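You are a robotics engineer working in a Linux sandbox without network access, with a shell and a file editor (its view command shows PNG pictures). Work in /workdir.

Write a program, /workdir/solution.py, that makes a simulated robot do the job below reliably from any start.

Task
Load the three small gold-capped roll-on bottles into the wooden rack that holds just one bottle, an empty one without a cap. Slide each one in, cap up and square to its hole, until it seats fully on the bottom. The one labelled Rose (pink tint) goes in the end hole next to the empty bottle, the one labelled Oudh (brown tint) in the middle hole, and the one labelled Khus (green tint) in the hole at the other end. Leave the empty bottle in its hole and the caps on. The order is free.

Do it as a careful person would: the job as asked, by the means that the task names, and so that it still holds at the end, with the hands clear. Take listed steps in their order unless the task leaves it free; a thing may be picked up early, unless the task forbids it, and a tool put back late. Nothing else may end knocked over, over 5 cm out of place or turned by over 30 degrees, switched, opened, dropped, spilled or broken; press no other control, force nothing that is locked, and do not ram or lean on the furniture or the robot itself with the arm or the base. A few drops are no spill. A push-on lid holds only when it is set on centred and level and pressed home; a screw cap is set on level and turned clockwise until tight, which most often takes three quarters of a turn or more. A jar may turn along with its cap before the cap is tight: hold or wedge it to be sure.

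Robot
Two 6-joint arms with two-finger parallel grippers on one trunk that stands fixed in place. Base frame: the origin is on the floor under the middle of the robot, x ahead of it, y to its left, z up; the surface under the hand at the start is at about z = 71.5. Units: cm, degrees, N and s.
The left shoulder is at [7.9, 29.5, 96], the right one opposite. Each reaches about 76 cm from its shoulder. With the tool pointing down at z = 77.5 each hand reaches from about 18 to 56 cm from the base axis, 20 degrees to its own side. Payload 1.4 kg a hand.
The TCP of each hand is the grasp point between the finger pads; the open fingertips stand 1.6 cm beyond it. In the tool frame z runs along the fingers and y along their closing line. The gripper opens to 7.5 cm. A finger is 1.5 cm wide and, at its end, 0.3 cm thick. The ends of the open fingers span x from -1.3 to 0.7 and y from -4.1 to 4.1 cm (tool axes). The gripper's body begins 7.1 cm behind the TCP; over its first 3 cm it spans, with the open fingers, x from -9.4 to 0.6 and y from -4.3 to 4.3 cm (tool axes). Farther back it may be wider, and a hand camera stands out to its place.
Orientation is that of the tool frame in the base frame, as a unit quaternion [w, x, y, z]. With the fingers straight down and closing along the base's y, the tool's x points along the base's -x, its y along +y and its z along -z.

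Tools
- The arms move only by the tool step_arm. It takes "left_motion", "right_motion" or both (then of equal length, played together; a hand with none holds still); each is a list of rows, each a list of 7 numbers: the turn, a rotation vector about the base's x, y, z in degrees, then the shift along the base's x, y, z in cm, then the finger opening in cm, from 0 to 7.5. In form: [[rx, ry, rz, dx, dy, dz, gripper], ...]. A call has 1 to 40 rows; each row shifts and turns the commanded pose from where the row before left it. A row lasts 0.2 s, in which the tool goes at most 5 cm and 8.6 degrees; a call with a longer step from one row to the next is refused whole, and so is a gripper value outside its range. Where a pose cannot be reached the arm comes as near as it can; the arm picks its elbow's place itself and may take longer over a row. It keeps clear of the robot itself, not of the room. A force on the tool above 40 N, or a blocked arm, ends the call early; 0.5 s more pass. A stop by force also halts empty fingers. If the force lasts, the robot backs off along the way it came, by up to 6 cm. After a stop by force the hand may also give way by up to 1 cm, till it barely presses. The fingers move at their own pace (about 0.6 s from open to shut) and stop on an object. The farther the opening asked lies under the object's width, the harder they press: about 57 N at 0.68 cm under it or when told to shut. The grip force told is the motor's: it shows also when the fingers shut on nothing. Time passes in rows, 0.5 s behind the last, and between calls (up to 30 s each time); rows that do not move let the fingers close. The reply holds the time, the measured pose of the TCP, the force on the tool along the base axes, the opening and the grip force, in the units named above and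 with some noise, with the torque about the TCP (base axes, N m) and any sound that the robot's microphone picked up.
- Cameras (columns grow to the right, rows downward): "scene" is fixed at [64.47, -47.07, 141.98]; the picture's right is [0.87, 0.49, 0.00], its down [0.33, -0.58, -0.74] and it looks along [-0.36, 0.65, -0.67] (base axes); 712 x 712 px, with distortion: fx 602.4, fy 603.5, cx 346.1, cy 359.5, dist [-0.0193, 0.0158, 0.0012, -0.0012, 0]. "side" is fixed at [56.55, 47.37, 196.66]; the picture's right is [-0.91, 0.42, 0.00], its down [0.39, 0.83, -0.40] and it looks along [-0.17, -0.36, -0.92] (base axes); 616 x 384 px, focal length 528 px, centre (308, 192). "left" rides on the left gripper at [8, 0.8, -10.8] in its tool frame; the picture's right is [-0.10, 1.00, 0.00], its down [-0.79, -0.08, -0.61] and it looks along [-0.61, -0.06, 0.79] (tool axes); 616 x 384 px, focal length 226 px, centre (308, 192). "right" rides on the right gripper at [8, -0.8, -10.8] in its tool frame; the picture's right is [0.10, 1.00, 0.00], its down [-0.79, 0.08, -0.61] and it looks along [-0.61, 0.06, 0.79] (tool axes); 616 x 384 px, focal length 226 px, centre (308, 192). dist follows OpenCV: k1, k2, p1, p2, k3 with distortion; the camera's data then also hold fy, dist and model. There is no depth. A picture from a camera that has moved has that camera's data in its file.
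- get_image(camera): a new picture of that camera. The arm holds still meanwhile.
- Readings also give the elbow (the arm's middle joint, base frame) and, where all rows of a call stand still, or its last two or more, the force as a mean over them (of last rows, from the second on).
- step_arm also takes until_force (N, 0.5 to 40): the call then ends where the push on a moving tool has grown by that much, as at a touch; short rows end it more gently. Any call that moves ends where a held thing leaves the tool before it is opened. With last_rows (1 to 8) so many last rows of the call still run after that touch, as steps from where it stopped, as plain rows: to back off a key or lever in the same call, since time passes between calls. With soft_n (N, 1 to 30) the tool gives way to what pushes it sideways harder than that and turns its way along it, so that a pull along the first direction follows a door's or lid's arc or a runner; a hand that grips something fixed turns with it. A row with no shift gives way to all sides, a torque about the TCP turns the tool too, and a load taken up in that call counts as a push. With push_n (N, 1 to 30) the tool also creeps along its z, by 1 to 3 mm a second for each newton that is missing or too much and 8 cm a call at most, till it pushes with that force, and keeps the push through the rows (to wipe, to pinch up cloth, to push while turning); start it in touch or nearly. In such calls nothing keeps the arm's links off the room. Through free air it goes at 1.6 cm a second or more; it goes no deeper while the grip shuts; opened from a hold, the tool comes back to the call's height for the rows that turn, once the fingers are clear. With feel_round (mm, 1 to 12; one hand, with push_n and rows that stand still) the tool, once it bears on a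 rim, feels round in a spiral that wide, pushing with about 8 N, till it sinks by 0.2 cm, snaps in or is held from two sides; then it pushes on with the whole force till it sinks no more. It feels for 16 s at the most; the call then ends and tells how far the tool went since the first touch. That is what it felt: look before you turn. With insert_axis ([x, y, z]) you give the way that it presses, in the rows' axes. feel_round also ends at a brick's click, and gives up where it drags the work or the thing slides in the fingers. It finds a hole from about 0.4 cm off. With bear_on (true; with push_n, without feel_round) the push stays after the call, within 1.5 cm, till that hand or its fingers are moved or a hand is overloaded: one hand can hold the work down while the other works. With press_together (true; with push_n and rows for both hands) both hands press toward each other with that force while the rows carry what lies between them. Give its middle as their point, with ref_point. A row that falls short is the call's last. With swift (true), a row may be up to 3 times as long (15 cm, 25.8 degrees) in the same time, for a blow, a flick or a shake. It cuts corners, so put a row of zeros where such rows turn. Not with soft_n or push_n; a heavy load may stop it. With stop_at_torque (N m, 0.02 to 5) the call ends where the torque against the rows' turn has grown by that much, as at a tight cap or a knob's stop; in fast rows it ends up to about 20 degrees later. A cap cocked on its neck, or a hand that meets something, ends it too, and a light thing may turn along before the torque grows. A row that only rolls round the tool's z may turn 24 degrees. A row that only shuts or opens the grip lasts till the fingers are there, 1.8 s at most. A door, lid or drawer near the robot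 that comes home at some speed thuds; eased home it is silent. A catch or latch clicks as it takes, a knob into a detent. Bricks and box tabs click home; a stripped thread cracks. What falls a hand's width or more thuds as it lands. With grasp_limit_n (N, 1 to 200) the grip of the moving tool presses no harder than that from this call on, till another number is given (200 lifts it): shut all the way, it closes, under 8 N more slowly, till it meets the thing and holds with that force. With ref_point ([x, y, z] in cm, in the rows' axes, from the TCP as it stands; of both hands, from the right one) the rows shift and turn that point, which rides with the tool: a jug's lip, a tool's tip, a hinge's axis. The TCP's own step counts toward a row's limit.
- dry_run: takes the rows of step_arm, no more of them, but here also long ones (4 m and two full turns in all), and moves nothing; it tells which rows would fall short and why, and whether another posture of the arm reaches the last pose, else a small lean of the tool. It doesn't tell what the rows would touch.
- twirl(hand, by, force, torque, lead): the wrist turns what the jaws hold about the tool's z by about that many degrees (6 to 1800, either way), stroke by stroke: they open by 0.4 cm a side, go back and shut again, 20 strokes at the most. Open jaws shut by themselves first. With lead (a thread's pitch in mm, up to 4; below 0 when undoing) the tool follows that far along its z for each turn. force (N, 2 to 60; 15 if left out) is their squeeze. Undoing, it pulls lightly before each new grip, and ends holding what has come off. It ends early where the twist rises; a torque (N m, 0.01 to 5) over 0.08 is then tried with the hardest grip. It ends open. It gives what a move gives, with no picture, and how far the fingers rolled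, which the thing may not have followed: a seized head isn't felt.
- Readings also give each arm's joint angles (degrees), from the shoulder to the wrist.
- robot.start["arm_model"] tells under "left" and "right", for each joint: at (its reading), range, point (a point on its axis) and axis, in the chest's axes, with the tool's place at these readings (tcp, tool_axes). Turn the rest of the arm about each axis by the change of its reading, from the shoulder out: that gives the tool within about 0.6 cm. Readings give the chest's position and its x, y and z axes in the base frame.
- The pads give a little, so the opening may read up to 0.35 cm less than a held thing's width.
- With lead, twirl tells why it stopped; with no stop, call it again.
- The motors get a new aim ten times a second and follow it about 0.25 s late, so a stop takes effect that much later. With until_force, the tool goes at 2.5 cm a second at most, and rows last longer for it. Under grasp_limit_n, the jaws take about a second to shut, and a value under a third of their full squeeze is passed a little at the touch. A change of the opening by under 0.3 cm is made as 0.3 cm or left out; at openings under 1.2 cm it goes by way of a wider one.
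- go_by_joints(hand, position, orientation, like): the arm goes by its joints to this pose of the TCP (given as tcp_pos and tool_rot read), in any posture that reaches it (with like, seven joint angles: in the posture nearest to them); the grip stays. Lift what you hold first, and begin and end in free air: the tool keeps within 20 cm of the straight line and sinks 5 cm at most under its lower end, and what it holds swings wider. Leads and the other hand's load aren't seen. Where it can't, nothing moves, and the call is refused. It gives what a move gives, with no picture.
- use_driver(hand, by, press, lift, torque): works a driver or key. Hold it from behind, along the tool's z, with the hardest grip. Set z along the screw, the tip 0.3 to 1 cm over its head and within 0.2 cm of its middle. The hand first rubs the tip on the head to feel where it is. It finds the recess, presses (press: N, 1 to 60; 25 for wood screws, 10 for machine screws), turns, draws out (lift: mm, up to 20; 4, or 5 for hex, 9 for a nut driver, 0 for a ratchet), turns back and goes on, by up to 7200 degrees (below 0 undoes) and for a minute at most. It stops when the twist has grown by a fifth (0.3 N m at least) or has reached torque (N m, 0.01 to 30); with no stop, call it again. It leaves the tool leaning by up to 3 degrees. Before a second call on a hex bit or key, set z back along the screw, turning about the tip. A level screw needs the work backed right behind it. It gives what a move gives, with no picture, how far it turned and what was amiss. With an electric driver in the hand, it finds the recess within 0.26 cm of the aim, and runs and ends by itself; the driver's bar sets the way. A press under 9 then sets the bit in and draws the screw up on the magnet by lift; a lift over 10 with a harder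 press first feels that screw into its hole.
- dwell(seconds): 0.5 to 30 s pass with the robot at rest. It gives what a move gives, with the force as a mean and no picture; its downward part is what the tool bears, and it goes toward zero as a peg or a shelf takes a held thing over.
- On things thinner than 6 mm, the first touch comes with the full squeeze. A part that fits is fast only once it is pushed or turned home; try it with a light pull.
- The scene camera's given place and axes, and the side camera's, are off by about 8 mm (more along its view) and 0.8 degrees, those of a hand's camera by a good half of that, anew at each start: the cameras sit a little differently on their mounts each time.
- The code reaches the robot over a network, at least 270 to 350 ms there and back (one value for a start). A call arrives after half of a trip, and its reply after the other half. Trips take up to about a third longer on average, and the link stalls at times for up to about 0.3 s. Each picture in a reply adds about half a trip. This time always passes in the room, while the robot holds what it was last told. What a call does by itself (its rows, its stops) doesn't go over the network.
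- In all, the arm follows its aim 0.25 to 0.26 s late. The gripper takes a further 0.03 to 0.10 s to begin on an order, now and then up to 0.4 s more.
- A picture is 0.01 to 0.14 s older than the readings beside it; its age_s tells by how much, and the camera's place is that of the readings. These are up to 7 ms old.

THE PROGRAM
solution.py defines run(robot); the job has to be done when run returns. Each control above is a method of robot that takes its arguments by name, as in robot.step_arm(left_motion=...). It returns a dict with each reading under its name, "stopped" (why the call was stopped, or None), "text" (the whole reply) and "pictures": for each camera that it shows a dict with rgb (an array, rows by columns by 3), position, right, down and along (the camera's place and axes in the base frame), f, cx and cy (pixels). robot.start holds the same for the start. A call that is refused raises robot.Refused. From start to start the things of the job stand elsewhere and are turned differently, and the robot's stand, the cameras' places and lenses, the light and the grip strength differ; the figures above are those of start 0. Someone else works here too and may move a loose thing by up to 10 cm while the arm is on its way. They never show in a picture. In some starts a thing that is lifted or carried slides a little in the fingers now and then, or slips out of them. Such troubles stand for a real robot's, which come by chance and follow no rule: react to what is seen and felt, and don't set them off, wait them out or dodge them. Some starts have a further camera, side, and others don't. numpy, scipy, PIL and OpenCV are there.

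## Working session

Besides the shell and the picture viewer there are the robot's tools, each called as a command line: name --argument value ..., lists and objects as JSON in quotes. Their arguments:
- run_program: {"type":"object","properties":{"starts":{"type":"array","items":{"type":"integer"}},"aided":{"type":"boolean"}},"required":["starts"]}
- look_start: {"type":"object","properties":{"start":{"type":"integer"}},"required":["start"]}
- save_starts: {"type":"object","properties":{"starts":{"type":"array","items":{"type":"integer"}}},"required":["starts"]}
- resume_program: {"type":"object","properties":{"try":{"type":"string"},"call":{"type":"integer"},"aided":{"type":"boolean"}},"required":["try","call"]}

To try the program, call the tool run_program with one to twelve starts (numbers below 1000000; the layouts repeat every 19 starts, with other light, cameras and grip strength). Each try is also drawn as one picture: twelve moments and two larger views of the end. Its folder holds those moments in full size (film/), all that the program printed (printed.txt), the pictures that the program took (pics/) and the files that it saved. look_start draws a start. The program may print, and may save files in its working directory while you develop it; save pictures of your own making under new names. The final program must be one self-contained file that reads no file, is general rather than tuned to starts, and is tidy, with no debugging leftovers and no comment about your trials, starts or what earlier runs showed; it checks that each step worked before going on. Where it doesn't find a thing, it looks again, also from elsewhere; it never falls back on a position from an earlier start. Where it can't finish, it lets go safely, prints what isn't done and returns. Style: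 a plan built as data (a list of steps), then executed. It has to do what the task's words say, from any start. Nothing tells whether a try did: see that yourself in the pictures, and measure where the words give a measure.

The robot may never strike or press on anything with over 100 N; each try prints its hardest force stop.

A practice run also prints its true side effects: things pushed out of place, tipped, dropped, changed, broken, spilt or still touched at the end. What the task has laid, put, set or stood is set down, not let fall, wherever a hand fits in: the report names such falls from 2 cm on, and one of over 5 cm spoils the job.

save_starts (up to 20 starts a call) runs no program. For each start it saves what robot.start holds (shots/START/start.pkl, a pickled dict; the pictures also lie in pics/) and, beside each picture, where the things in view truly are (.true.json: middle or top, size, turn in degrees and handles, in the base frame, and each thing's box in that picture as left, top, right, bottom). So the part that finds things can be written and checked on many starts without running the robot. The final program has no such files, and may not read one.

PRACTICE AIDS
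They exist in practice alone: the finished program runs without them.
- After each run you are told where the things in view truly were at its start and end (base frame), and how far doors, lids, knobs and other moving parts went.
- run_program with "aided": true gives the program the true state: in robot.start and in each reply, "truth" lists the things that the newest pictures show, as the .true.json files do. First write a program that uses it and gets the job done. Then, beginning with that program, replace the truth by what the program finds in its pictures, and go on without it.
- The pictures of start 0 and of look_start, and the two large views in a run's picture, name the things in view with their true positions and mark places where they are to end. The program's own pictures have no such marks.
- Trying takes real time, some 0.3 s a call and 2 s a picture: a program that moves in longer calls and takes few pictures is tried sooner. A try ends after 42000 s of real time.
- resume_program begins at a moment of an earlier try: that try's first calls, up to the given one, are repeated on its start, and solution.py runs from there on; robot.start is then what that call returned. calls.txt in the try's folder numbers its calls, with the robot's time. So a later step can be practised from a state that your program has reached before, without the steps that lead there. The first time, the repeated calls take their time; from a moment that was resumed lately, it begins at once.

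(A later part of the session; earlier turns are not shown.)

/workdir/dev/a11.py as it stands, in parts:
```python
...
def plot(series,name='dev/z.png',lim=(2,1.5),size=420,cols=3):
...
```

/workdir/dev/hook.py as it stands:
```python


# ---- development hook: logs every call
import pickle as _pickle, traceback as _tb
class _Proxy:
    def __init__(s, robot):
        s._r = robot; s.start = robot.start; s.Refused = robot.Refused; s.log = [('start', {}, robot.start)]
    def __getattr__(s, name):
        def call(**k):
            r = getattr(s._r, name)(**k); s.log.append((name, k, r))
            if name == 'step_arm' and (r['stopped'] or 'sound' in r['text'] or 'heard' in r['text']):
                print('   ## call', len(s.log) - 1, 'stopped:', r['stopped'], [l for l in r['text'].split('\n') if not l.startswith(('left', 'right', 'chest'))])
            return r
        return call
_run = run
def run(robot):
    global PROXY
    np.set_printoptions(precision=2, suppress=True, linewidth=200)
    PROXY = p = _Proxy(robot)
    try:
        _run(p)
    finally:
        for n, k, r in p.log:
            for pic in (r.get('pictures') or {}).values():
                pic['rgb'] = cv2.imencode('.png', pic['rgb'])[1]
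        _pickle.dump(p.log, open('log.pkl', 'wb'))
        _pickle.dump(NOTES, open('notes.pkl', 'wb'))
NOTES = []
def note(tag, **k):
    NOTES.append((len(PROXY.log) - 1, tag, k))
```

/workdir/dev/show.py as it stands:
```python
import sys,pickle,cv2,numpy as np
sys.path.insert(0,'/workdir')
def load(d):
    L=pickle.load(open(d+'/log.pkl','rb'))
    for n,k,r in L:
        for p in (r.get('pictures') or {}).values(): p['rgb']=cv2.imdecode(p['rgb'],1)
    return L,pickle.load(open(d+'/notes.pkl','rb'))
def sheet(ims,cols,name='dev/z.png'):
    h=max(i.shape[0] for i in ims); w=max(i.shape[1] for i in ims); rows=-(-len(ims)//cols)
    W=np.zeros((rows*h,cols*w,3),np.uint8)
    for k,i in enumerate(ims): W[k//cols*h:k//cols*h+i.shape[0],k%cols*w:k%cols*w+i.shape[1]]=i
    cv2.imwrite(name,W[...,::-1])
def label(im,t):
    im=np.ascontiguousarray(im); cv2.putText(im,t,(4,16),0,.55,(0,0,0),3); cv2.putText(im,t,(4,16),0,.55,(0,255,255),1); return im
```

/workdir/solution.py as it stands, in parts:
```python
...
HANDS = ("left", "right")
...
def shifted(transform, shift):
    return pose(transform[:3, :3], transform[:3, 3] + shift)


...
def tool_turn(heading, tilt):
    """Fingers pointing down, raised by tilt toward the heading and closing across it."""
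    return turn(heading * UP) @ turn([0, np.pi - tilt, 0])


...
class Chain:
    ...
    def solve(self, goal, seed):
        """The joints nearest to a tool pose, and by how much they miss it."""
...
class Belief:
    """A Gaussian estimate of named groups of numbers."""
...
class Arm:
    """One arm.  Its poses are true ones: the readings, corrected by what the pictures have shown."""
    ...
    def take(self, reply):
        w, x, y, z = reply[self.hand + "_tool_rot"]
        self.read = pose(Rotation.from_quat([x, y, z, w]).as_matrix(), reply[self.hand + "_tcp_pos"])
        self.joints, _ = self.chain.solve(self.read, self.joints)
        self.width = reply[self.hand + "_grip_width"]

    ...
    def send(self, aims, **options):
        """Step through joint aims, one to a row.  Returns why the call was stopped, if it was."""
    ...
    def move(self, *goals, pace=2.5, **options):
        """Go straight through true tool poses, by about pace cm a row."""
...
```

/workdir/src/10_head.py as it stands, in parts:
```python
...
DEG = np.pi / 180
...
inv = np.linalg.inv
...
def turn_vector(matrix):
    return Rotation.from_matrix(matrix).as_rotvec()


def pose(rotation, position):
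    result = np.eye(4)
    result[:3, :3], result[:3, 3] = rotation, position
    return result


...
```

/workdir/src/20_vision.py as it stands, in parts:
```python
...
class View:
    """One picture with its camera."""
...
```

View /workdir/dev/z.png

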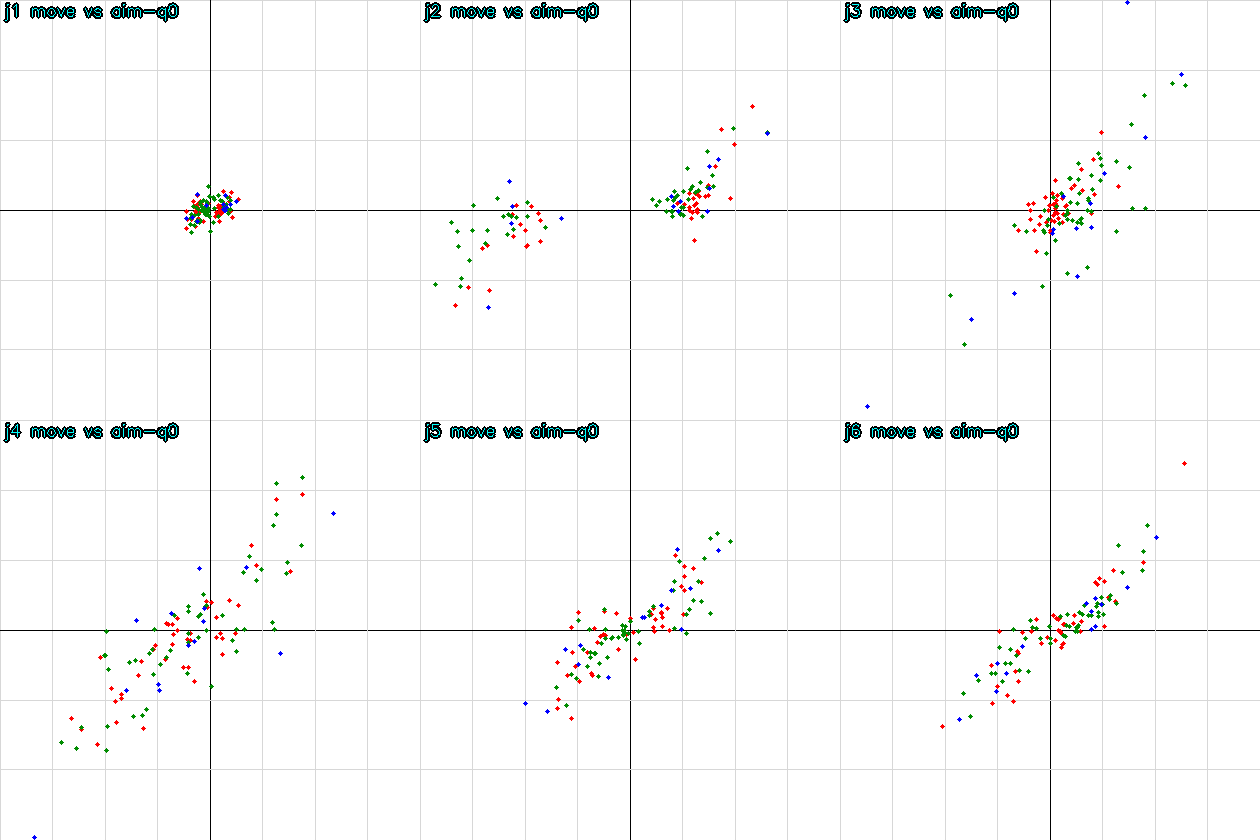

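```bash
cd /workdir && cat > dev/a12.py <<'EOF'
import sys; sys.path.insert(0,'dev')
from a11 import *
np.set_printoptions(precision=3)
for s in (0,12):
    L,N=load('runs/004_start%d'%s)
    def rd(r,h='left'):
        w,x,y,z=r[h+'_tool_rot']; return pose(Rotation.from_quat([x,y,z,w]).as_matrix(),r[h+'_tcp_pos'])
    C=inv(rd(L[0][2]))@View(L[0][2]['pictures']['left']).pose
    print(C, {k:v for k,v in L[0][2]['pictures']['left'].items() if k!='rgb'})
    for i,(n,k,r) in enumerate(L):
        if n=='get_image':
            D=inv(rd(L[i-1][2]))@View(r['pictures']['left']).pose@inv(C)
            print(i,turn_vector(D[:3,:3])/DEG,D[:3,3],r['pictures']['left']['age_s'] if 'age_s' in r['pictures']['left'] else '')
print({k:v for k,v in L[3][2].items() if k not in('pictures','truth')}); print({k:v for k,v in L[3][2]['pictures']['left'].items() if k!='rgb'}); print(L[2][2]['text']); print({k:v for k,v in L[2][2].items() if k.startswith('left')})
EOF
python3 dev/a12.py
```

```text
[[ -0.097  -0.787  -0.609   7.904]
 [  0.995  -0.077  -0.059   0.81 ]
 [ -0.     -0.612   0.791 -10.78 ]
 [  0.      0.      0.      1.   ]] {'position': array([ 24.87,  22.72, 106.55]), 'right': array([0.093, 0.996, 0.009]), 'down': array([ 0.793, -0.08 ,  0.605]), 'along': array([ 0.603, -0.049, -0.797]), 'f': 225.8, 'cx': 308.0, 'cy': 192.0, 'age_s': 0.044}
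3 [-0.051 -0.074  0.076] [0.039 0.01  0.027] 0.049
5 [ 0.025 -0.107 -0.077] [0.057 0.005 0.025] 0.036
7 [-0.07  -0.122 -0.097] [0.062 0.105 0.011] 0.045
9 [-0.085 -0.058 -0.051] [0.034 0.018 0.048] 0.032
11 [-0.048 -0.073  0.023] [0.032 0.008 0.036] 0.025
13 [-0.097 -0.066 -0.104] [0.029 0.032 0.027] 0.034
16 [-0.038 -0.069 -0.024] [0.005 0.018 0.014] 0.026
18 [ 0.028 -0.07   0.113] [ 0.069 -0.039  0.008] 0.032
35 [ 0.024 -0.136  0.02 ] [0.006 0.003 0.045] 0.038
37 [ 0.016 -0.054 -0.094] [0.009 0.028 0.075] 0.045
39 [ 0.039 -0.05   0.067] [0.027 0.004 0.029] 0.044
44 [ 0.068 -0.124 -0.04 ] [0.035 0.019 0.027] 0.036
46 [-0.028 -0.147  0.073] [0.028 0.029 0.011] 0.052
59 [ 0.041 -0.058  0.027] [ 0.019 -0.027  0.019] 0.039
61 [ 0.007 -0.037 -0.07 ] [0.047 0.023 0.039] 0.019
63 [ 0.089 -0.031  0.102] [-0.019  0.014 -0.027] 0.042
67 [ 0.12   0.023 -0.07 ] [ 0.056 -0.006  0.078] 0.044
69 [ 0.083 -0.109 -0.013] [ 0.002 -0.001  0.062] 0.047
89 [ 0.136 -0.04  -0.023] [ 0.03  -0.013  0.03 ] 0.034
[[ -0.098  -0.788  -0.608   7.914]
 [  0.995  -0.077  -0.061   0.732]
 [  0.002  -0.611   0.792 -10.763]
 [  0.      0.      0.      1.   ]] {'position': array([ 28.79,  47.32, 104.47]), 'right': array([0.094, 0.995, 0.013]), 'down': array([ 0.786, -0.082,  0.613]), 'along': array([ 0.611, -0.048, -0.79 ]), 'f': 225.8, 'cx': 308.0, 'cy': 192.0, 'age_s': 0.024}
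3 [ 0.005 -0.114 -0.071] [-0.021  0.054  0.02 ] 0.025
5 [ 0.006 -0.127 -0.005] [-0.01   0.027  0.025] 0.042
7 [-0.058 -0.165 -0.07 ] [-0.04   0.109  0.033] 0.021
9 [-0.218 -0.18  -0.112] [0.118 0.083 0.082] 0.037
11 [-0.054 -0.044 -0.14 ] [0.    0.064 0.012] 0.036
13 [-0.005 -0.168 -0.032] [-0.018  0.033 -0.02 ] 0.022
17 [-0.111 -0.134 -0.025] [-0.014  0.048  0.048] 0.026
19 [-0.003 -0.13  -0.075] [-0.01   0.04   0.042] 0.021
33 [-0.044 -0.007 -0.059] [-0.01   0.081  0.034] 0.019
35 [-0.049 -0.045 -0.068] [0.012 0.031 0.07 ] 0.022
37 [-0.021 -0.151 -0.126] [-0.012  0.039  0.014] 0.024
41 [-0.043 -0.122 -0.077] [-0.     0.057  0.016] 0.045
43 [-0.053 -0.143  0.037] [0.014 0.016 0.055] 0.031
62 [-0.053 -0.162 -0.036] [-0.016  0.016 -0.016] 0.026
64 [-0.032 -0.091 -0.046] [0.    0.039 0.019] 0.029
66 [-0.066 -0.156 -0.066] [-0.014  0.043  0.013] 0.028
74 [-0.02  -0.164 -0.111] [0.007 0.08  0.04 ] 0.021
76 [ 0.017 -0.108 -0.093] [0.023 0.048 0.016] 0.017
98 [ 0.061 -0.125 -0.091] [0.035 0.071 0.028] 0.022
{'stopped': None, 'text': 'taken', 'taken': ''}
{'position': array([19.86,  3.09, 99.21]), 'right': array([0.94 , 0.341, 0.016]), 'down': array([ 0.22 , -0.642,  0.735]), 'along': array([ 0.261, -0.687, -0.678]), 'f': 225.8, 'cx': 308.0, 'cy': 192.0, 'age_s': 0.025}
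t: 9.1
left_tcp_pos: [23.29, -5.9, 89.95]
left_tool_rot: [0.071, 0.532, 0.842, -0.044]
left_contact_force: [-2.6, 7.1, -1.3]
left_torque: [-0.03, -0.01, 0.0]
left_grip_width: 7.5
left_grasp_force: 0.0
left_joint angles: [64.3, 30.4, 0.0, 83.5, 56.6, 90.0, -0.2]
left_elbow: [12.6, 16.2, 118.8]
right_tcp_pos: [21.96, -48.26, 99.87]
right_tool_rot: [0.0, 0.15, 0.989, -0.004]
right_contact_force: [-1.2, 3.4, -1.8]
right_torque: [-0.02, 0.02, -0.02]
right_grip_width: 7.5
right_grasp_force: 0.0
right_joint angles: [-43.9, 1.7, 0.0, 98.6, 79.3, 90.4, -26.6]
right_elbow: [8.01, -31.91, 122.4]
left joints allow a turn about the tool's z of: [120.0, -120.0]
chest position: [-0.01, -0.01, 95.99]
chest axes: [[1.0, 0.0, 0.0], [0.0, 1.0, 0.0], [0.0, 0.0, 1.0]]
{'left_tcp_pos': [23.29, -5.9, 89.95], 'left_tool_rot': [0.071, 0.532, 0.842, -0.044], 'left_contact_force': [-2.6, 7.1, -1.3], 'left_torque': [-0.03, -0.01, 0.0], 'left_grip_width': 7.5, 'left_grasp_force': 0.0, 'left_joint angles': [64.3, 30.4, 0.0, 83.5, 56.6, 90.0, -0.2], 'left_elbow': [12.6, 16.2, 118.8], "left joints allow a turn about the tool's z of": [120.0, -120.0]}
```

```bash
cd /workdir && cat > dev/p4.py <<'EOF'

def run(robot):
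    B=Belief(); arms={h:Arm(robot,h,B) for h in HANDS}
    arms['right'].move(pose(tool_turn(-.3,0),[22,-48,100]))
    A=arms['left']; rng=np.random.default_rng(1)
    G=pose(tool_turn(-40*DEG,30*DEG),[42,-8,88])
    A.move(G)
    q=lambda dz,dr=0: A.chain.solve(shifted(G,[dr*.77,-dr*.64,dz]),A.joints)[0]
    def rec(tag,**k): note(tag,aim=A.aim_joints.copy(),q=A.joints.copy(),read=A.read,aimpose=A.aim,**k)
    for a,b in((2,0),(-2,0)):
        A.send([q(a)]); A.send([q(z) for z in np.linspace(a,b,5)[1:]]); rec('creep',t=0)
        for t in (.5,.5,.5,1,2,4,8):
            A.take(robot.dwell(seconds=t)); rec('creep',t=t)
    for n in (1,3,10):
        for i in range(8):
            dz,dr=rng.uniform(-.3,.3,2)
            A.send([q(1.5+dz,dr)]*2+[q(z+dz,dr) for z in np.linspace(1.5,0,n+1)[1:]]); rec('rep%d'%n)
    q0=q(0)
    for way in (1,-1):
        for s in np.arange(0,2.5,.1):
            A.send([q0+(s if way>0 else 2.4-s)*DEG*np.array([1,1,-1,1,1,1])]); rec('stair')
    F=np.array([.3,.7,.55,.55,.27,.42])*DEG
    for name,amps,hold in(('dA',[1.6,-1.4,1.2,-1,.8,-.6,0],1),('dB',[1.4,-1.3,1.2,-1.1,1,-.9,.8,-.7,.6,0],2),('dC',[2,-2,1.8,-1.6,1.5,-1.4,1.3,-1.2,1.1,-1,.9,-.8,.7,-.6,.4,0],1)):
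        for i in range(8):
            dz,dr=rng.uniform(-.3,.3,2); c=q(dz,dr)+rng.uniform(-.3,.3,6)*DEG
            A.send([c+a*F*np.array([1,1,-1,1,1,1]) for a in amps for _ in range(hold)]); rec(name)
EOF
cat src/*.py dev/p4.py dev/hook.py > solution.py
```

```text
(no output)
```

run_program --starts '[0,12]'

```text
start 0: the program ran to its end; ended at 256 s after 118 calls; force stops 0; side effects: none; picture: runs/005_start0/film.png
truly, at the start (base frame, cm): labelled roll-on bottle middle [62.2, 22.6, 74.8], turned -135.0 degrees; first sales rack hole top [41.2, 1.6, 72.3], turned -135.0 degrees; labelled roll-on bottle middle [53.0, 17.7, 74.8], turned -135.0 degrees; third sales rack hole top [36.1, -3.5, 72.3], turned -135.0 degrees; labelled roll-on bottle middle [48.1, 8.5, 74.8], turned -135.0 degrees; fifth sales rack hole top [31.0, -8.6, 72.3], turned -135.0 degrees; roll-on bottle middle [38.6, -1.0, 75.6], turned -135.0 degrees; gold cap middle [48.1, 8.5, 78.1], turned -135.0 degrees; gold cap middle [53.0, 17.7, 78.1], turned -135.0 degrees; sales rack middle [36.1, -3.5, 73.0], turned -135.0 degrees; gold cap middle [62.2, 22.6, 78.1], turned -135.0 degrees; tester card middle [33.9, -32.5, 71.5], turned -131.0 degrees; felt pen middle [54.8, -10.8, 71.9], turned -37.0 degrees; tester card middle [27.6, -40.3, 71.5], turned -140.0 degrees; roller plug middle [64.0, -0.4, 72.5], turned 62.0 degrees
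truly, at the end (base frame, cm): labelled roll-on bottle middle [62.2, 22.6, 74.8], turned -135.0 degrees; first sales rack hole top [41.2, 1.6, 72.3], turned -135.0 degrees; labelled roll-on bottle middle [53.0, 17.7, 74.8], turned -135.0 degrees; third sales rack hole top [36.1, -3.5, 72.3], turned -135.0 degrees; labelled roll-on bottle middle [48.1, 8.5, 74.8], turned -135.0 degrees; fifth sales rack hole top [31.0, -8.6, 72.3], turned -135.0 degrees; roll-on bottle middle [38.6, -1.0, 75.6], turned -135.0 degrees; sales rack middle [36.1, -3.5, 73.0], turned -135.0 degrees; felt pen middle [54.8, -10.8, 71.9], turned -37.0 degrees; gold cap middle [48.1, 8.5, 78.1], turned -135.0 degrees; syringe plunger middle [59.2, -16.2, 72.4], slid to -0.0 (shut 0.0, open 5.8); syringe middle [60.6, -15.1, 72.4], turned -141.0 degrees; small glass beaker middle [18.4, -50.9, 74.4], turned -135.0 degrees; atomiser button middle [31.8, -65.8, 81.3], slid to -0.0 (shut 0.0, open 0.6); roller plug middle [64.0, -0.4, 72.5], turned 62.0 degrees; small steel funnel middle [28.6, -54.8, 73.5], turned -135.0 degrees
truly, parts that move: syringe plunger slides from 0 (shut) to 58 (open) mm: -0 at the start, -0 to -0 on the way, -0 at the end; atomiser button slides from 0 (shut) to 6 (open) mm: -0 at the start, -0 to -0 on the way, -0 at the end

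start 12: the program ran to its end; ended at 255 s after 118 calls; force stops 0; side effects: none; picture: runs/005_start12/film.png
truly, at the start (base frame, cm): labelled roll-on bottle middle [55.2, 8.5, 74.8], turned -135.0 degrees; first sales rack hole top [34.1, -12.6, 72.3], turned -135.0 degrees; labelled roll-on bottle middle [46.0, 3.5, 74.8], turned -135.0 degrees; third sales rack hole top [29.0, -17.7, 72.3], turned -135.0 degrees; labelled roll-on bottle middle [41.0, -5.7, 74.8], turned -135.0 degrees; fifth sales rack hole top [23.9, -22.8, 72.3], turned -135.0 degrees; roll-on bottle middle [31.5, -15.1, 75.6], turned -135.0 degrees; sales rack middle [29.0, -17.7, 73.0], turned -135.0 degrees; gold cap middle [41.0, -5.7, 78.1], turned -135.0 degrees; felt pen middle [47.7, -25.0, 71.9], turned -37.0 degrees; gold cap middle [46.0, 3.5, 78.1], turned -135.0 degrees; syringe plunger middle [52.1, -30.4, 72.4], slid to -0.0 (shut 0.0, open 5.8); syringe middle [53.5, -29.3, 72.4], turned -141.0 degrees; tester card middle [26.9, -46.7, 71.5], turned -131.0 degrees; roller plug middle [57.0, -14.5, 72.5], turned 62.0 degrees; steel plug dish middle [58.7, -15.6, 72.3], turned -135.0 degrees
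truly, at the end (base frame, cm): labelled roll-on bottle middle [55.2, 8.5, 74.8], turned -135.0 degrees; first sales rack hole top [34.1, -12.6, 72.3], turned -135.0 degrees; labelled roll-on bottle middle [46.0, 3.5, 74.8], turned -135.0 degrees; third sales rack hole top [29.0, -17.7, 72.3], turned -135.0 degrees; labelled roll-on bottle middle [41.0, -5.7, 74.8], turned -135.0 degrees; fifth sales rack hole top [23.9, -22.8, 72.3], turned -135.0 degrees; roll-on bottle middle [31.5, -15.1, 75.6], turned -135.0 degrees; gold cap middle [41.0, -5.7, 78.1], turned -135.0 degrees; gold cap middle [46.0, 3.5, 78.1], turned -135.0 degrees; sales rack middle [29.0, -17.7, 73.0], turned -135.0 degrees; roller plug middle [57.0, -14.5, 72.5], turned 62.0 degrees; gold cap middle [55.2, 8.5, 78.1], turned -135.0 degrees; roller plug middle [59.2, -13.6, 72.5], turned -5.0 degrees; steel plug dish middle [58.7, -15.6, 72.3], turned -135.0 degrees; felt pen middle [47.7, -25.0, 71.9], turned -37.0 degrees; roller plug middle [60.8, -15.1, 72.5], turned 36.0 degrees
truly, parts that move: syringe plunger slides from 0 (shut) to 58 (open) mm: -0 at the start, -0 to -0 on the way, -0 at the end
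```

```bash
cd /workdir && cat > dev/a13.py <<'EOF'
import sys; sys.path.insert(0,'dev')
from a11 import *
S=[]
for s in (0,12):
    L,N=load('runs/005_start%d'%s)
    fw=np.array([.77,-.64,0]); side=np.array([.64,.77,0])
    def tip(T): return T[:3,3]+T[:3,:3]@np.array([3.3,0,5.7])
    def err(k): d=tip(k['read'])-tip(k['aimpose']); return np.array([d@fw,d@side,d[2]])
    for i,t,k in N:
        if t=='creep': print(t,k['t'],(k['aim']-k['q'])/DEG,err(k))
    for tag in ('rep1','rep3','rep10','dA','dB','dC'):
        K=[k for i,t,k in N if t==tag]
        lag=np.array([(k['aim']-k['q'])/DEG for k in K]); e=np.array([err(k) for k in K])
        print(tag,'lag',lag.mean(0),'sd',lag.std(0),'tip',e.mean(0),'sd',e.std(0))
    K=[k for i,t,k in N if t=='stair']; a=np.array([k['aim'] for k in K])/DEG; q=np.array([k['q'] for k in K])/DEG
    if s==0: S=[('j%d'%(j+1),[]) for j in range(6)]
    for j in range(6): S[j][1].append((a[:,j]-a[:,j].mean(),q[:,j]-a[:,j].mean()))
plot(S)
EOF
python3 dev/a13.py
```

```text
creep 0 [ 0.24  0.35  0.69 -0.66  0.12  0.2 ] [0.18 0.17 0.61]
creep 0.5 [ 0.23  0.38  0.62 -0.61  0.12  0.2 ] [0.17 0.17 0.6 ]
creep 0.5 [ 0.23  0.39  0.58 -0.58  0.12  0.19] [0.16 0.17 0.59]
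creep 0.5 [ 0.17  0.43  0.47 -0.46 -0.06  0.19] [0.17 0.18 0.58]
creep 1 [ 0.16  0.44  0.42 -0.43 -0.06  0.18] [0.16 0.18 0.57]
creep 2 [ 0.14  0.34  0.56 -0.58  0.    0.25] [0.13 0.14 0.54]
creep 4 [ 0.12  0.36  0.44 -0.48 -0.    0.23] [0.12 0.13 0.5 ]
creep 8 [ 0.14  0.31  0.42 -0.5   0.05  0.23] [0.08 0.13 0.44]
creep 0 [ 0.14 -0.58 -0.1  -0.05 -0.02  0.14] [-0.22  0.18 -0.57]
creep 0.5 [ 0.13 -0.5  -0.22  0.09 -0.07  0.14] [-0.2   0.19 -0.55]
creep 0.5 [ 0.12 -0.51 -0.18  0.06 -0.08  0.14] [-0.19  0.18 -0.54]
creep 0.5 [ 0.12 -0.5  -0.17  0.04 -0.08  0.14] [-0.19  0.18 -0.53]
creep 1 [ 0.16 -0.48 -0.11 -0.03 -0.06  0.17] [-0.19  0.21 -0.49]
creep 2 [ 0.17 -0.39 -0.28  0.18 -0.    0.17] [-0.15  0.2  -0.47]
creep 4 [ 0.14 -0.42 -0.12  0.07 -0.02  0.15] [-0.13  0.17 -0.43]
creep 8 [ 0.19 -0.37 -0.1   0.07  0.11  0.2 ] [-0.1   0.17 -0.37]
rep1 lag [ 0.13  0.1   0.3  -0.29  0.08  0.12] sd [0.09 0.26 0.42 0.19 0.03 0.07] tip [0.06 0.1  0.22] sd [0.19 0.11 0.37]
rep3 lag [ 0.06 -0.03  0.45 -0.47  0.03  0.01] sd [0.06 0.43 0.19 0.17 0.07 0.06] tip [0.02 0.04 0.17] sd [0.14 0.06 0.4 ]
rep10 lag [ 0.05  0.25  0.43 -0.59  0.04  0.  ] sd [0.05 0.32 0.2  0.14 0.07 0.07] tip [0.01 0.03 0.38] sd [0.11 0.05 0.3 ]
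dA lag [ 0.04 -0.25 -0.04 -0.18  0.04  0.06] sd [0.05 0.26 0.27 0.34 0.08 0.15] tip [-0.18  0.05 -0.27] sd [0.05 0.04 0.26]
dB lag [-0.03  0.    0.   -0.32 -0.06 -0.1 ] sd [0.06 0.13 0.29 0.21 0.08 0.12] tip [-0.16  0.   -0.04] sd [0.11 0.05 0.15]
dC lag [ 0.02  0.02 -0.12 -0.16  0.03 -0.02] sd [0.08 0.12 0.21 0.25 0.1  0.14] tip [-0.14  0.02 -0.07] sd [0.08 0.05 0.12]
creep 0 [ 0.13  0.29  0.38 -0.45  0.3   0.16] [0.07 0.01 0.41]
creep 0.5 [ 0.13  0.29  0.38 -0.45  0.3   0.16] [0.07 0.01 0.41]
creep 0.5 [ 0.13  0.32  0.31 -0.41  0.29  0.15] [0.05 0.02 0.4 ]
creep 0.5 [ 0.11  0.18  0.58 -0.68  0.23  0.15] [0.04 0.02 0.39]
creep 1 [ 0.11  0.21  0.5  -0.64  0.23  0.15] [0.02 0.03 0.38]
creep 2 [ 0.14  0.26  0.37 -0.51  0.38  0.25] [0.02 0.01 0.36]
creep 4 [ 0.15  0.3   0.17 -0.36  0.39  0.26] [-0.01  0.03  0.31]
creep 8 [ 0.13  0.21  0.26 -0.5   0.32  0.26] [-0.05  0.04  0.26]
creep 0 [ 0.12 -0.18 -0.47  0.18  0.29  0.31] [-0.23  0.07 -0.4 ]
creep 0.5 [ 0.12 -0.2  -0.38  0.11  0.29  0.31] [-0.22  0.07 -0.38]
creep 0.5 [ 0.11 -0.21 -0.34  0.08  0.28  0.3 ] [-0.21  0.06 -0.37]
creep 0.5 [ 0.12 -0.22 -0.28  0.03  0.29  0.31] [-0.21  0.07 -0.35]
creep 1 [ 0.09 -0.15 -0.39  0.18  0.19  0.19] [-0.18  0.05 -0.33]
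creep 2 [ 0.09 -0.21 -0.24  0.09  0.19  0.19] [-0.15  0.05 -0.31]
creep 4 [ 0.07 -0.23 -0.15  0.02  0.18  0.18] [-0.14  0.03 -0.29]
creep 8 [ 0.12 -0.25 -0.03 -0.04  0.31  0.2 ] [-0.1   0.03 -0.24]
rep1 lag [ 0.12  0.05  0.69 -0.44  0.29  0.22] sd [0.05 0.41 0.2  0.15 0.05 0.04] tip [0.19 0.   0.37] sd [0.14 0.05 0.42]
rep3 lag [ 0.09 -0.06  0.77 -0.63  0.3   0.19] sd [0.03 0.44 0.11 0.1  0.05 0.05] tip [ 0.12 -0.02  0.31] sd [0.13 0.03 0.41]
rep10 lag [ 0.06  0.06  0.54 -0.51  0.28  0.21] sd [0.04 0.38 0.13 0.13 0.05 0.04] tip [ 0.06 -0.04  0.29] sd [0.07 0.04 0.3 ]
dA lag [ 0.05 -0.25 -0.11 -0.07  0.08  0.18] sd [0.04 0.24 0.17 0.24 0.07 0.07] tip [-0.16  0.06 -0.29] sd [0.1  0.04 0.17]
dB lag [ 0.05 -0.02 -0.07 -0.3   0.09  0.13] sd [0.04 0.12 0.19 0.17 0.07 0.08] tip [-0.2   0.06 -0.1 ] sd [0.06 0.03 0.13]
dC lag [-0.    0.07 -0.12 -0.23  0.03  0.15] sd [0.05 0.06 0.15 0.17 0.08 0.07] tip [-0.17  0.03 -0.04] sd [0.05 0.04 0.08]
```

View /workdir/dev/z.png

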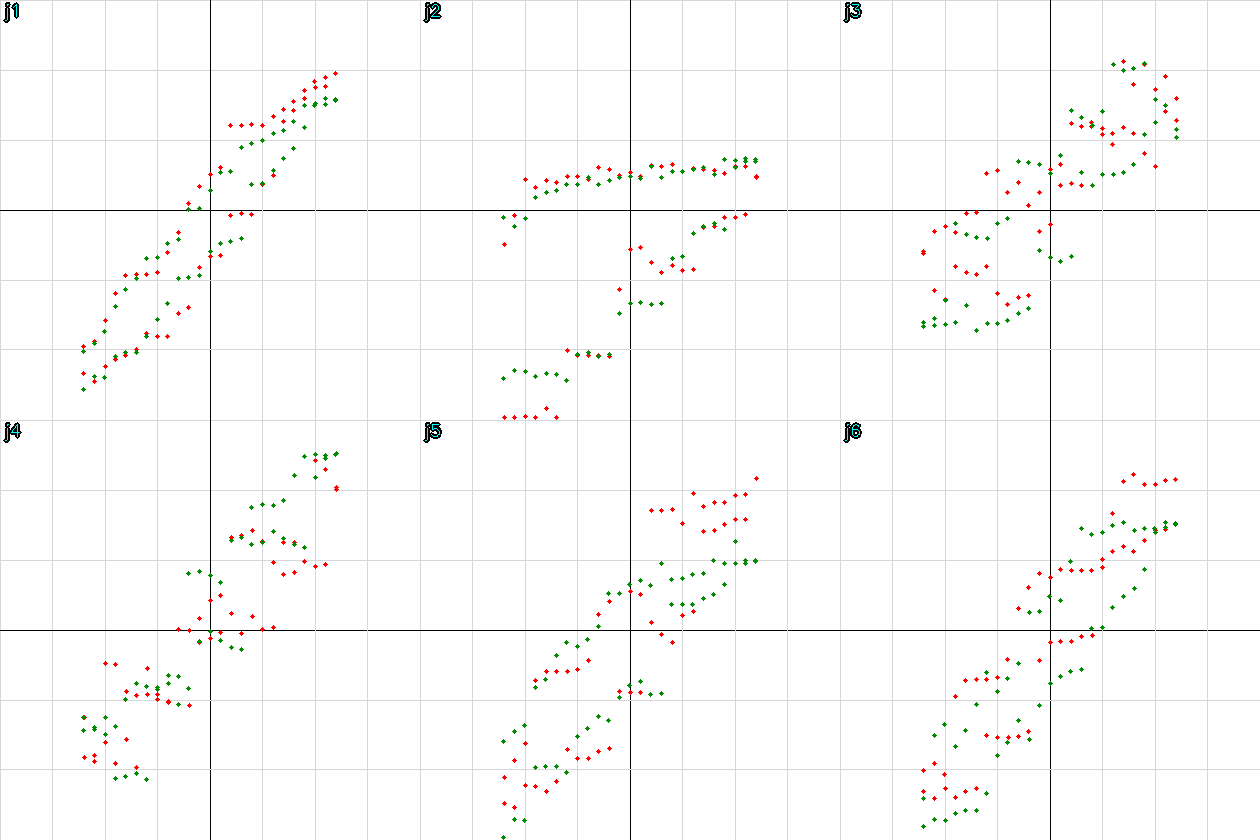

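```bash
cd /workdir && python3 - <<'EOF'
import sys; sys.path.insert(0,'dev')
from show import *
L,N=load('runs/003_start0')
print([(i,t) for i,t,k in N])
print([(i,list(r['pictures'])) for i,(n,k,r) in enumerate(L) if n=='get_image'])
EOF
cat dev/p2.py | sed -n 1,200p | tail -70; cat dev/a7.py | head -60
```

```text
[(3, 'cal'), (5, 'cal'), (7, 'cal'), (9, 'cal'), (11, 'far'), (13, 'above'), (18, 'at'), (20, 'shut'), (22, 'lift'), (24, 'hover'), (30, 'dz0.4'), (40, 'dz-0.5'), (50, 'dz-1.5'), (60, 'dz-2.3'), (62, 'open'), (64, 'up'), (66, 'far'), (68, 'above'), (73, 'at'), (75, 'shut'), (77, 'lift'), (79, 'hover'), (89, 'dz0.4'), (99, 'dz-0.5'), (109, 'dz-1.5'), (119, 'dz-2.3'), (121, 'open'), (123, 'up'), (125, 'far'), (127, 'above'), (137, 'at'), (139, 'shut'), (141, 'lift'), (143, 'hover'), (149, 'dz0.4'), (158, 'dz-0.5'), (168, 'dz-1.5'), (178, 'dz-2.3'), (180, 'open'), (182, 'up')]
[(3, ['left']), (5, ['left']), (7, ['left']), (9, ['left']), (11, ['left']), (13, ['left']), (18, ['left']), (20, ['left']), (22, ['left']), (24, ['left']), (30, ['left']), (40, ['left']), (50, ['left']), (60, ['left']), (62, ['left']), (64, ['left']), (66, ['left']), (68, ['left']), (73, ['left']), (75, ['left']), (77, ['left']), (79, ['left']), (89, ['left']), (99, ['left']), (109, ['left']), (119, ['left']), (121, ['left']), (123, ['left']), (125, ['left']), (127, ['left']), (137, ['left']), (139, ['left']), (141, ['left']), (143, ['left']), (149, ['left']), (158, ['left']), (168, ['left']), (178, ['left']), (180, ['left']), (182, ['left'])]
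def run(robot):
    B=Belief(); arms={h:Arm(robot,h,B) for h in HANDS}
    tr=robot.start['truth']
    rk=[t for t in tr if t['name']=='sales rack'][0]
    bs=sorted([np.array(t['centre']) for t in tr if t['name']=='labelled roll-on bottle'],key=lambda p:p[0])
    B.reset('rack',[*rk['centre'][:2],45*DEG],[.03,.03,.001]); B.reset('table',[TABLE_Z],.01)
    def rack(x=None):
        a=B.get('rack',x); return pose(turn(a[2]*UP),[a[0],a[1],B.get('table',x)[0]+RACK_HEIGHT])
    arms['right'].move(pose(tool_turn(-.3,0),[22,-42,100]))
    A=arms['left']
    def see_rack(first=False,loose=False):
        v=A.look(); place=lambda x: inv(A.eye(x))@rack(x); start=None
        if loose: B.loosen('rack',[.1,.1,.5*DEG])
        if first:
            c=rack()[:2,3]; sc,x,y,yaw=search_racks(v,c-5,c+5,rack()[2,3])[0]
            yaw=45*DEG+wrap(yaw-45*DEG,np.pi)
            M,J=B.linearise(place,B.mean); w=1/np.array([.05,.05,.03,.2,.2,.4])
            start=B.condition(B.mean,w[:,None]*J,w*twist_between(M,inv(v.pose)@pose(turn(yaw*UP),[x,y,rack()[2,3]])))[0]
        f=fit_outline(v,B,place,RACK_OUTLINE,A.behind_fingers,start)
        print('rack',round(agreement(f),2),f.seen.sum(),round(f.surprise,1),'off',B.get('left joints',f.mean)/DEG,'play',B.get('left play',f.mean)/DEG,'rack',B.get('rack',f.mean)[:2])
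        if agreement(f)>.5: B.mean,B.cov=f.mean,f.cov
        return v
    def see_fingers(v):
        f=fit_outline(v,B,lambda x:inv(A.mount(x)),FINGER_OUTLINE,reaches=(14,10,6,4,3,2,2),noise=1.5)
        print('fingers',round(agreement(f),2),round(f.surprise,1),B.get('left camera',f.mean)/[DEG,DEG,DEG,1,1,1])
        if agreement(f)>.7: B.mean,B.cov=f.mean,f.cov
    c=rack()[:3,3]; az=heading_of(c-A.chain.points[0]); d=norm((c-A.chain.points[0])[:2])
    for i,(back,z,tilt,dz) in enumerate([(12,90,10,0),(8,88,20,25),(8,88,20,-25),(4,85,35,0)]):
        back=back+max(0,d-52)*(1 if i<3 else .5)
        A.move(pose(tool_turn(az+dz*DEG,tilt*DEG),[c[0]-back*np.cos(az),c[1]-back*np.sin(az),z]))
        v=see_rack(i==0); note('cal',eye=A.eye())
        if i<2: see_fingers(v)
    for b,hole in zip(bs,(0,2,4)):
        h=apply(rack(),hole_place(hole)); az=heading_of(b-A.chain.points[0]); az=(2*az+heading_of(h-A.chain.points[0]))/3
        for tilt in range(30,62,3):
            Rt=tool_turn(az,tilt*DEG)
            G=pose(Rt,[b[0],b[1],TABLE_Z+GRIP_HEIGHT])
            qs=[A.posture(T) for T in (G,pose(Rt,[h[0],h[1],79]))]
            if all(m<.02 and q[2]>28*DEG for q,m in qs): break
        print('bottle',b,'tilt',tilt,[q/DEG for q,m in qs])
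        fw=np.array([np.cos(az),np.sin(az),0]); Tb=pose(np.eye(3),[b[0],b[1],TABLE_Z])
        def snap(tag,T=None):
            A.look(); note(tag,eye=A.eye(),tool=A.tool(),bottle=Tb if T is None else T,width=A.width,rack=rack())
        A.opening=OPEN
        A.move(shifted(A.tool(),(89-A.tool()[2,3])*UP),shifted(G,11*UP-5*fw),shifted(G,5*UP-5*fw)); snap('far')
        A.opening=4.5
        A.move(shifted(G,3*UP),pace=1.5); snap('above')
        A.move(G,pace=.7)
        sl=np.array([.08,.25,1*DEG])
        def settle(G,pt):
            for k in range(8):
                T=A.tool(); print('   settle',k,apply(T,pt)-apply(G,pt),twist_between(G,T)[:3]/DEG,'lead',(A.aim_joints-A.joints)/DEG)
                if A.misses(G,pt,sl)<1: break
                A.nudge(G,pt,sl)
        settle(G,np.zeros(3)); snap('at')
        held=inv(A.tool())@Tb
        A.grip(0,grasp_limit_n=25); print('width',A.width,PROXY.log[-1][2]['left_grasp_force']); snap('shut')
        A.move(shifted(A.tool(),2*UP),pace=1); snap('lift',A.tool()@held)
        h=apply(rack(),hole_place(hole)); H=pose(np.eye(3),h)@inv(held)
        A.move(shifted(G,10.5*UP),shifted(H,7*UP),shifted(H,2*UP))
        see_rack(); note('hover',eye=A.eye(),tool=A.tool(),bottle=A.tool()@held,width=A.width,rack=rack())
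        for dz in(.4,-.5,-1.5,-2.3):
            H=pose(np.eye(3),apply(rack(),hole_place(hole)))@inv(held)
            A.move(shifted(H,dz*UP),pace=.5); settle(shifted(H,dz*UP),held[:3,3]); see_rack(loose=dz<0)
            note('dz%.1f'%dz,eye=A.eye(),tool=A.tool(),bottle=A.tool()@held,width=A.width,rack=rack())
            print('  bottom in rack',apply(inv(rack())@A.tool(),held[:3,3])-hole_place(hole),PROXY.log[-2][2].get('left_contact_force'))
        A.grip(2.8); snap('open',pose(np.eye(3),h-2.3*UP))
        A.move(shifted(A.tool(),4*UP),pace=1); snap('up',pose(np.eye(3),h-2.3*UP))
    A.move(shifted(A.tool(),6*UP))
import sys; sys.path.insert(0,'/workdir/dev')
from show import *
from solution import *
np.set_printoptions(precision=2,suppress=True,linewidth=200)
L,N=load('/workdir/runs/003_start0')
# unwrap: sample the picture on the bottle's near surface (z up, lateral offset across)
def strip(v,M):
    eye=inv(M)[:3,3]; t=unit(np.array([eye[0],eye[1],0])); s=np.cross(UP,t)
    z=np.arange(8.5,-1,-1/80); w=np.arange(-1.4,1.4,1/80); W,Z=np.meshgrid(w,z)
    P=W[...,None]*s+np.sqrt(np.maximum(.81-W**2,0))[...,None]*t+Z[...,None]*UP
    u=v.pixels(apply(M,P)).astype(np.float32)
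    im=cv2.remap(v.rgb,u[...,0],u[...,1],cv2.INTER_CUBIC).clip(0,255).astype(np.uint8)
    for zz in range(0,9): im[int((8.5-zz)*80),:14]=(0,255,255)
    for ww in(-.9,.9): im[::8,int((ww+1.4)*80)]=(0,255,255)
    return im
ims=[]
for j,b in [(0,(48.1,8.5)),(2,(48.1,8.5)),(3,(48.1,8.5)),(0,(53,17.7)),(9,(31.1,-8.7,76.3)),(10,(31.2,-9.0,74.9)),(21,None),(33,None)]:
    i,tag,k=N[j]; v=View(L[i][2]['pictures']['left'])
    if b is None:
        c=min([np.array(t['centre']) for t in L[i][2]['truth'] if t['name']=='labelled roll-on bottle'],key=lambda c:norm(c-k['tool'][:3,3])); b=c-3.3*UP
    ims.append(label(strip(v,inv(k['eye'])@pose(np.eye(3),[*b,71.5][:3])),tag))
sheet(ims,8)
```

```bash
cd /workdir && python3 - <<'EOF'
import sys; sys.path.insert(0,'dev')
from show import *
ims=[]
def crop(run,i,x,y,w=56,h=150,z=4):
    L=R[run]; im=L[i][2]['pictures']['left']['rgb']
    c=im[max(0,y-h//2):y+h//2,x-w//2:x+w//2][::-1,::-1]
    ims.append(label(cv2.resize(c,None,fx=z,fy=z,interpolation=cv2.INTER_CUBIC),'%s %d'%(run[-3:],i)))
R={r:load('runs/'+r)[0] for r in ('003_start0','004_start0','004_start12','004_start7','004_start1')}
for i in (11,13,18,20,22,24,30,119): crop('003_start0',i,312,118)
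for i in (11,13,17): crop('004_start12',i,312,118)
crop('004_start7',13,352,110);crop('004_start7',21,350,130)
for i in (11,13,21): crop('004_start1',i,362,110)
sheet(ims,8)
EOF
```

```text
(no output)
```

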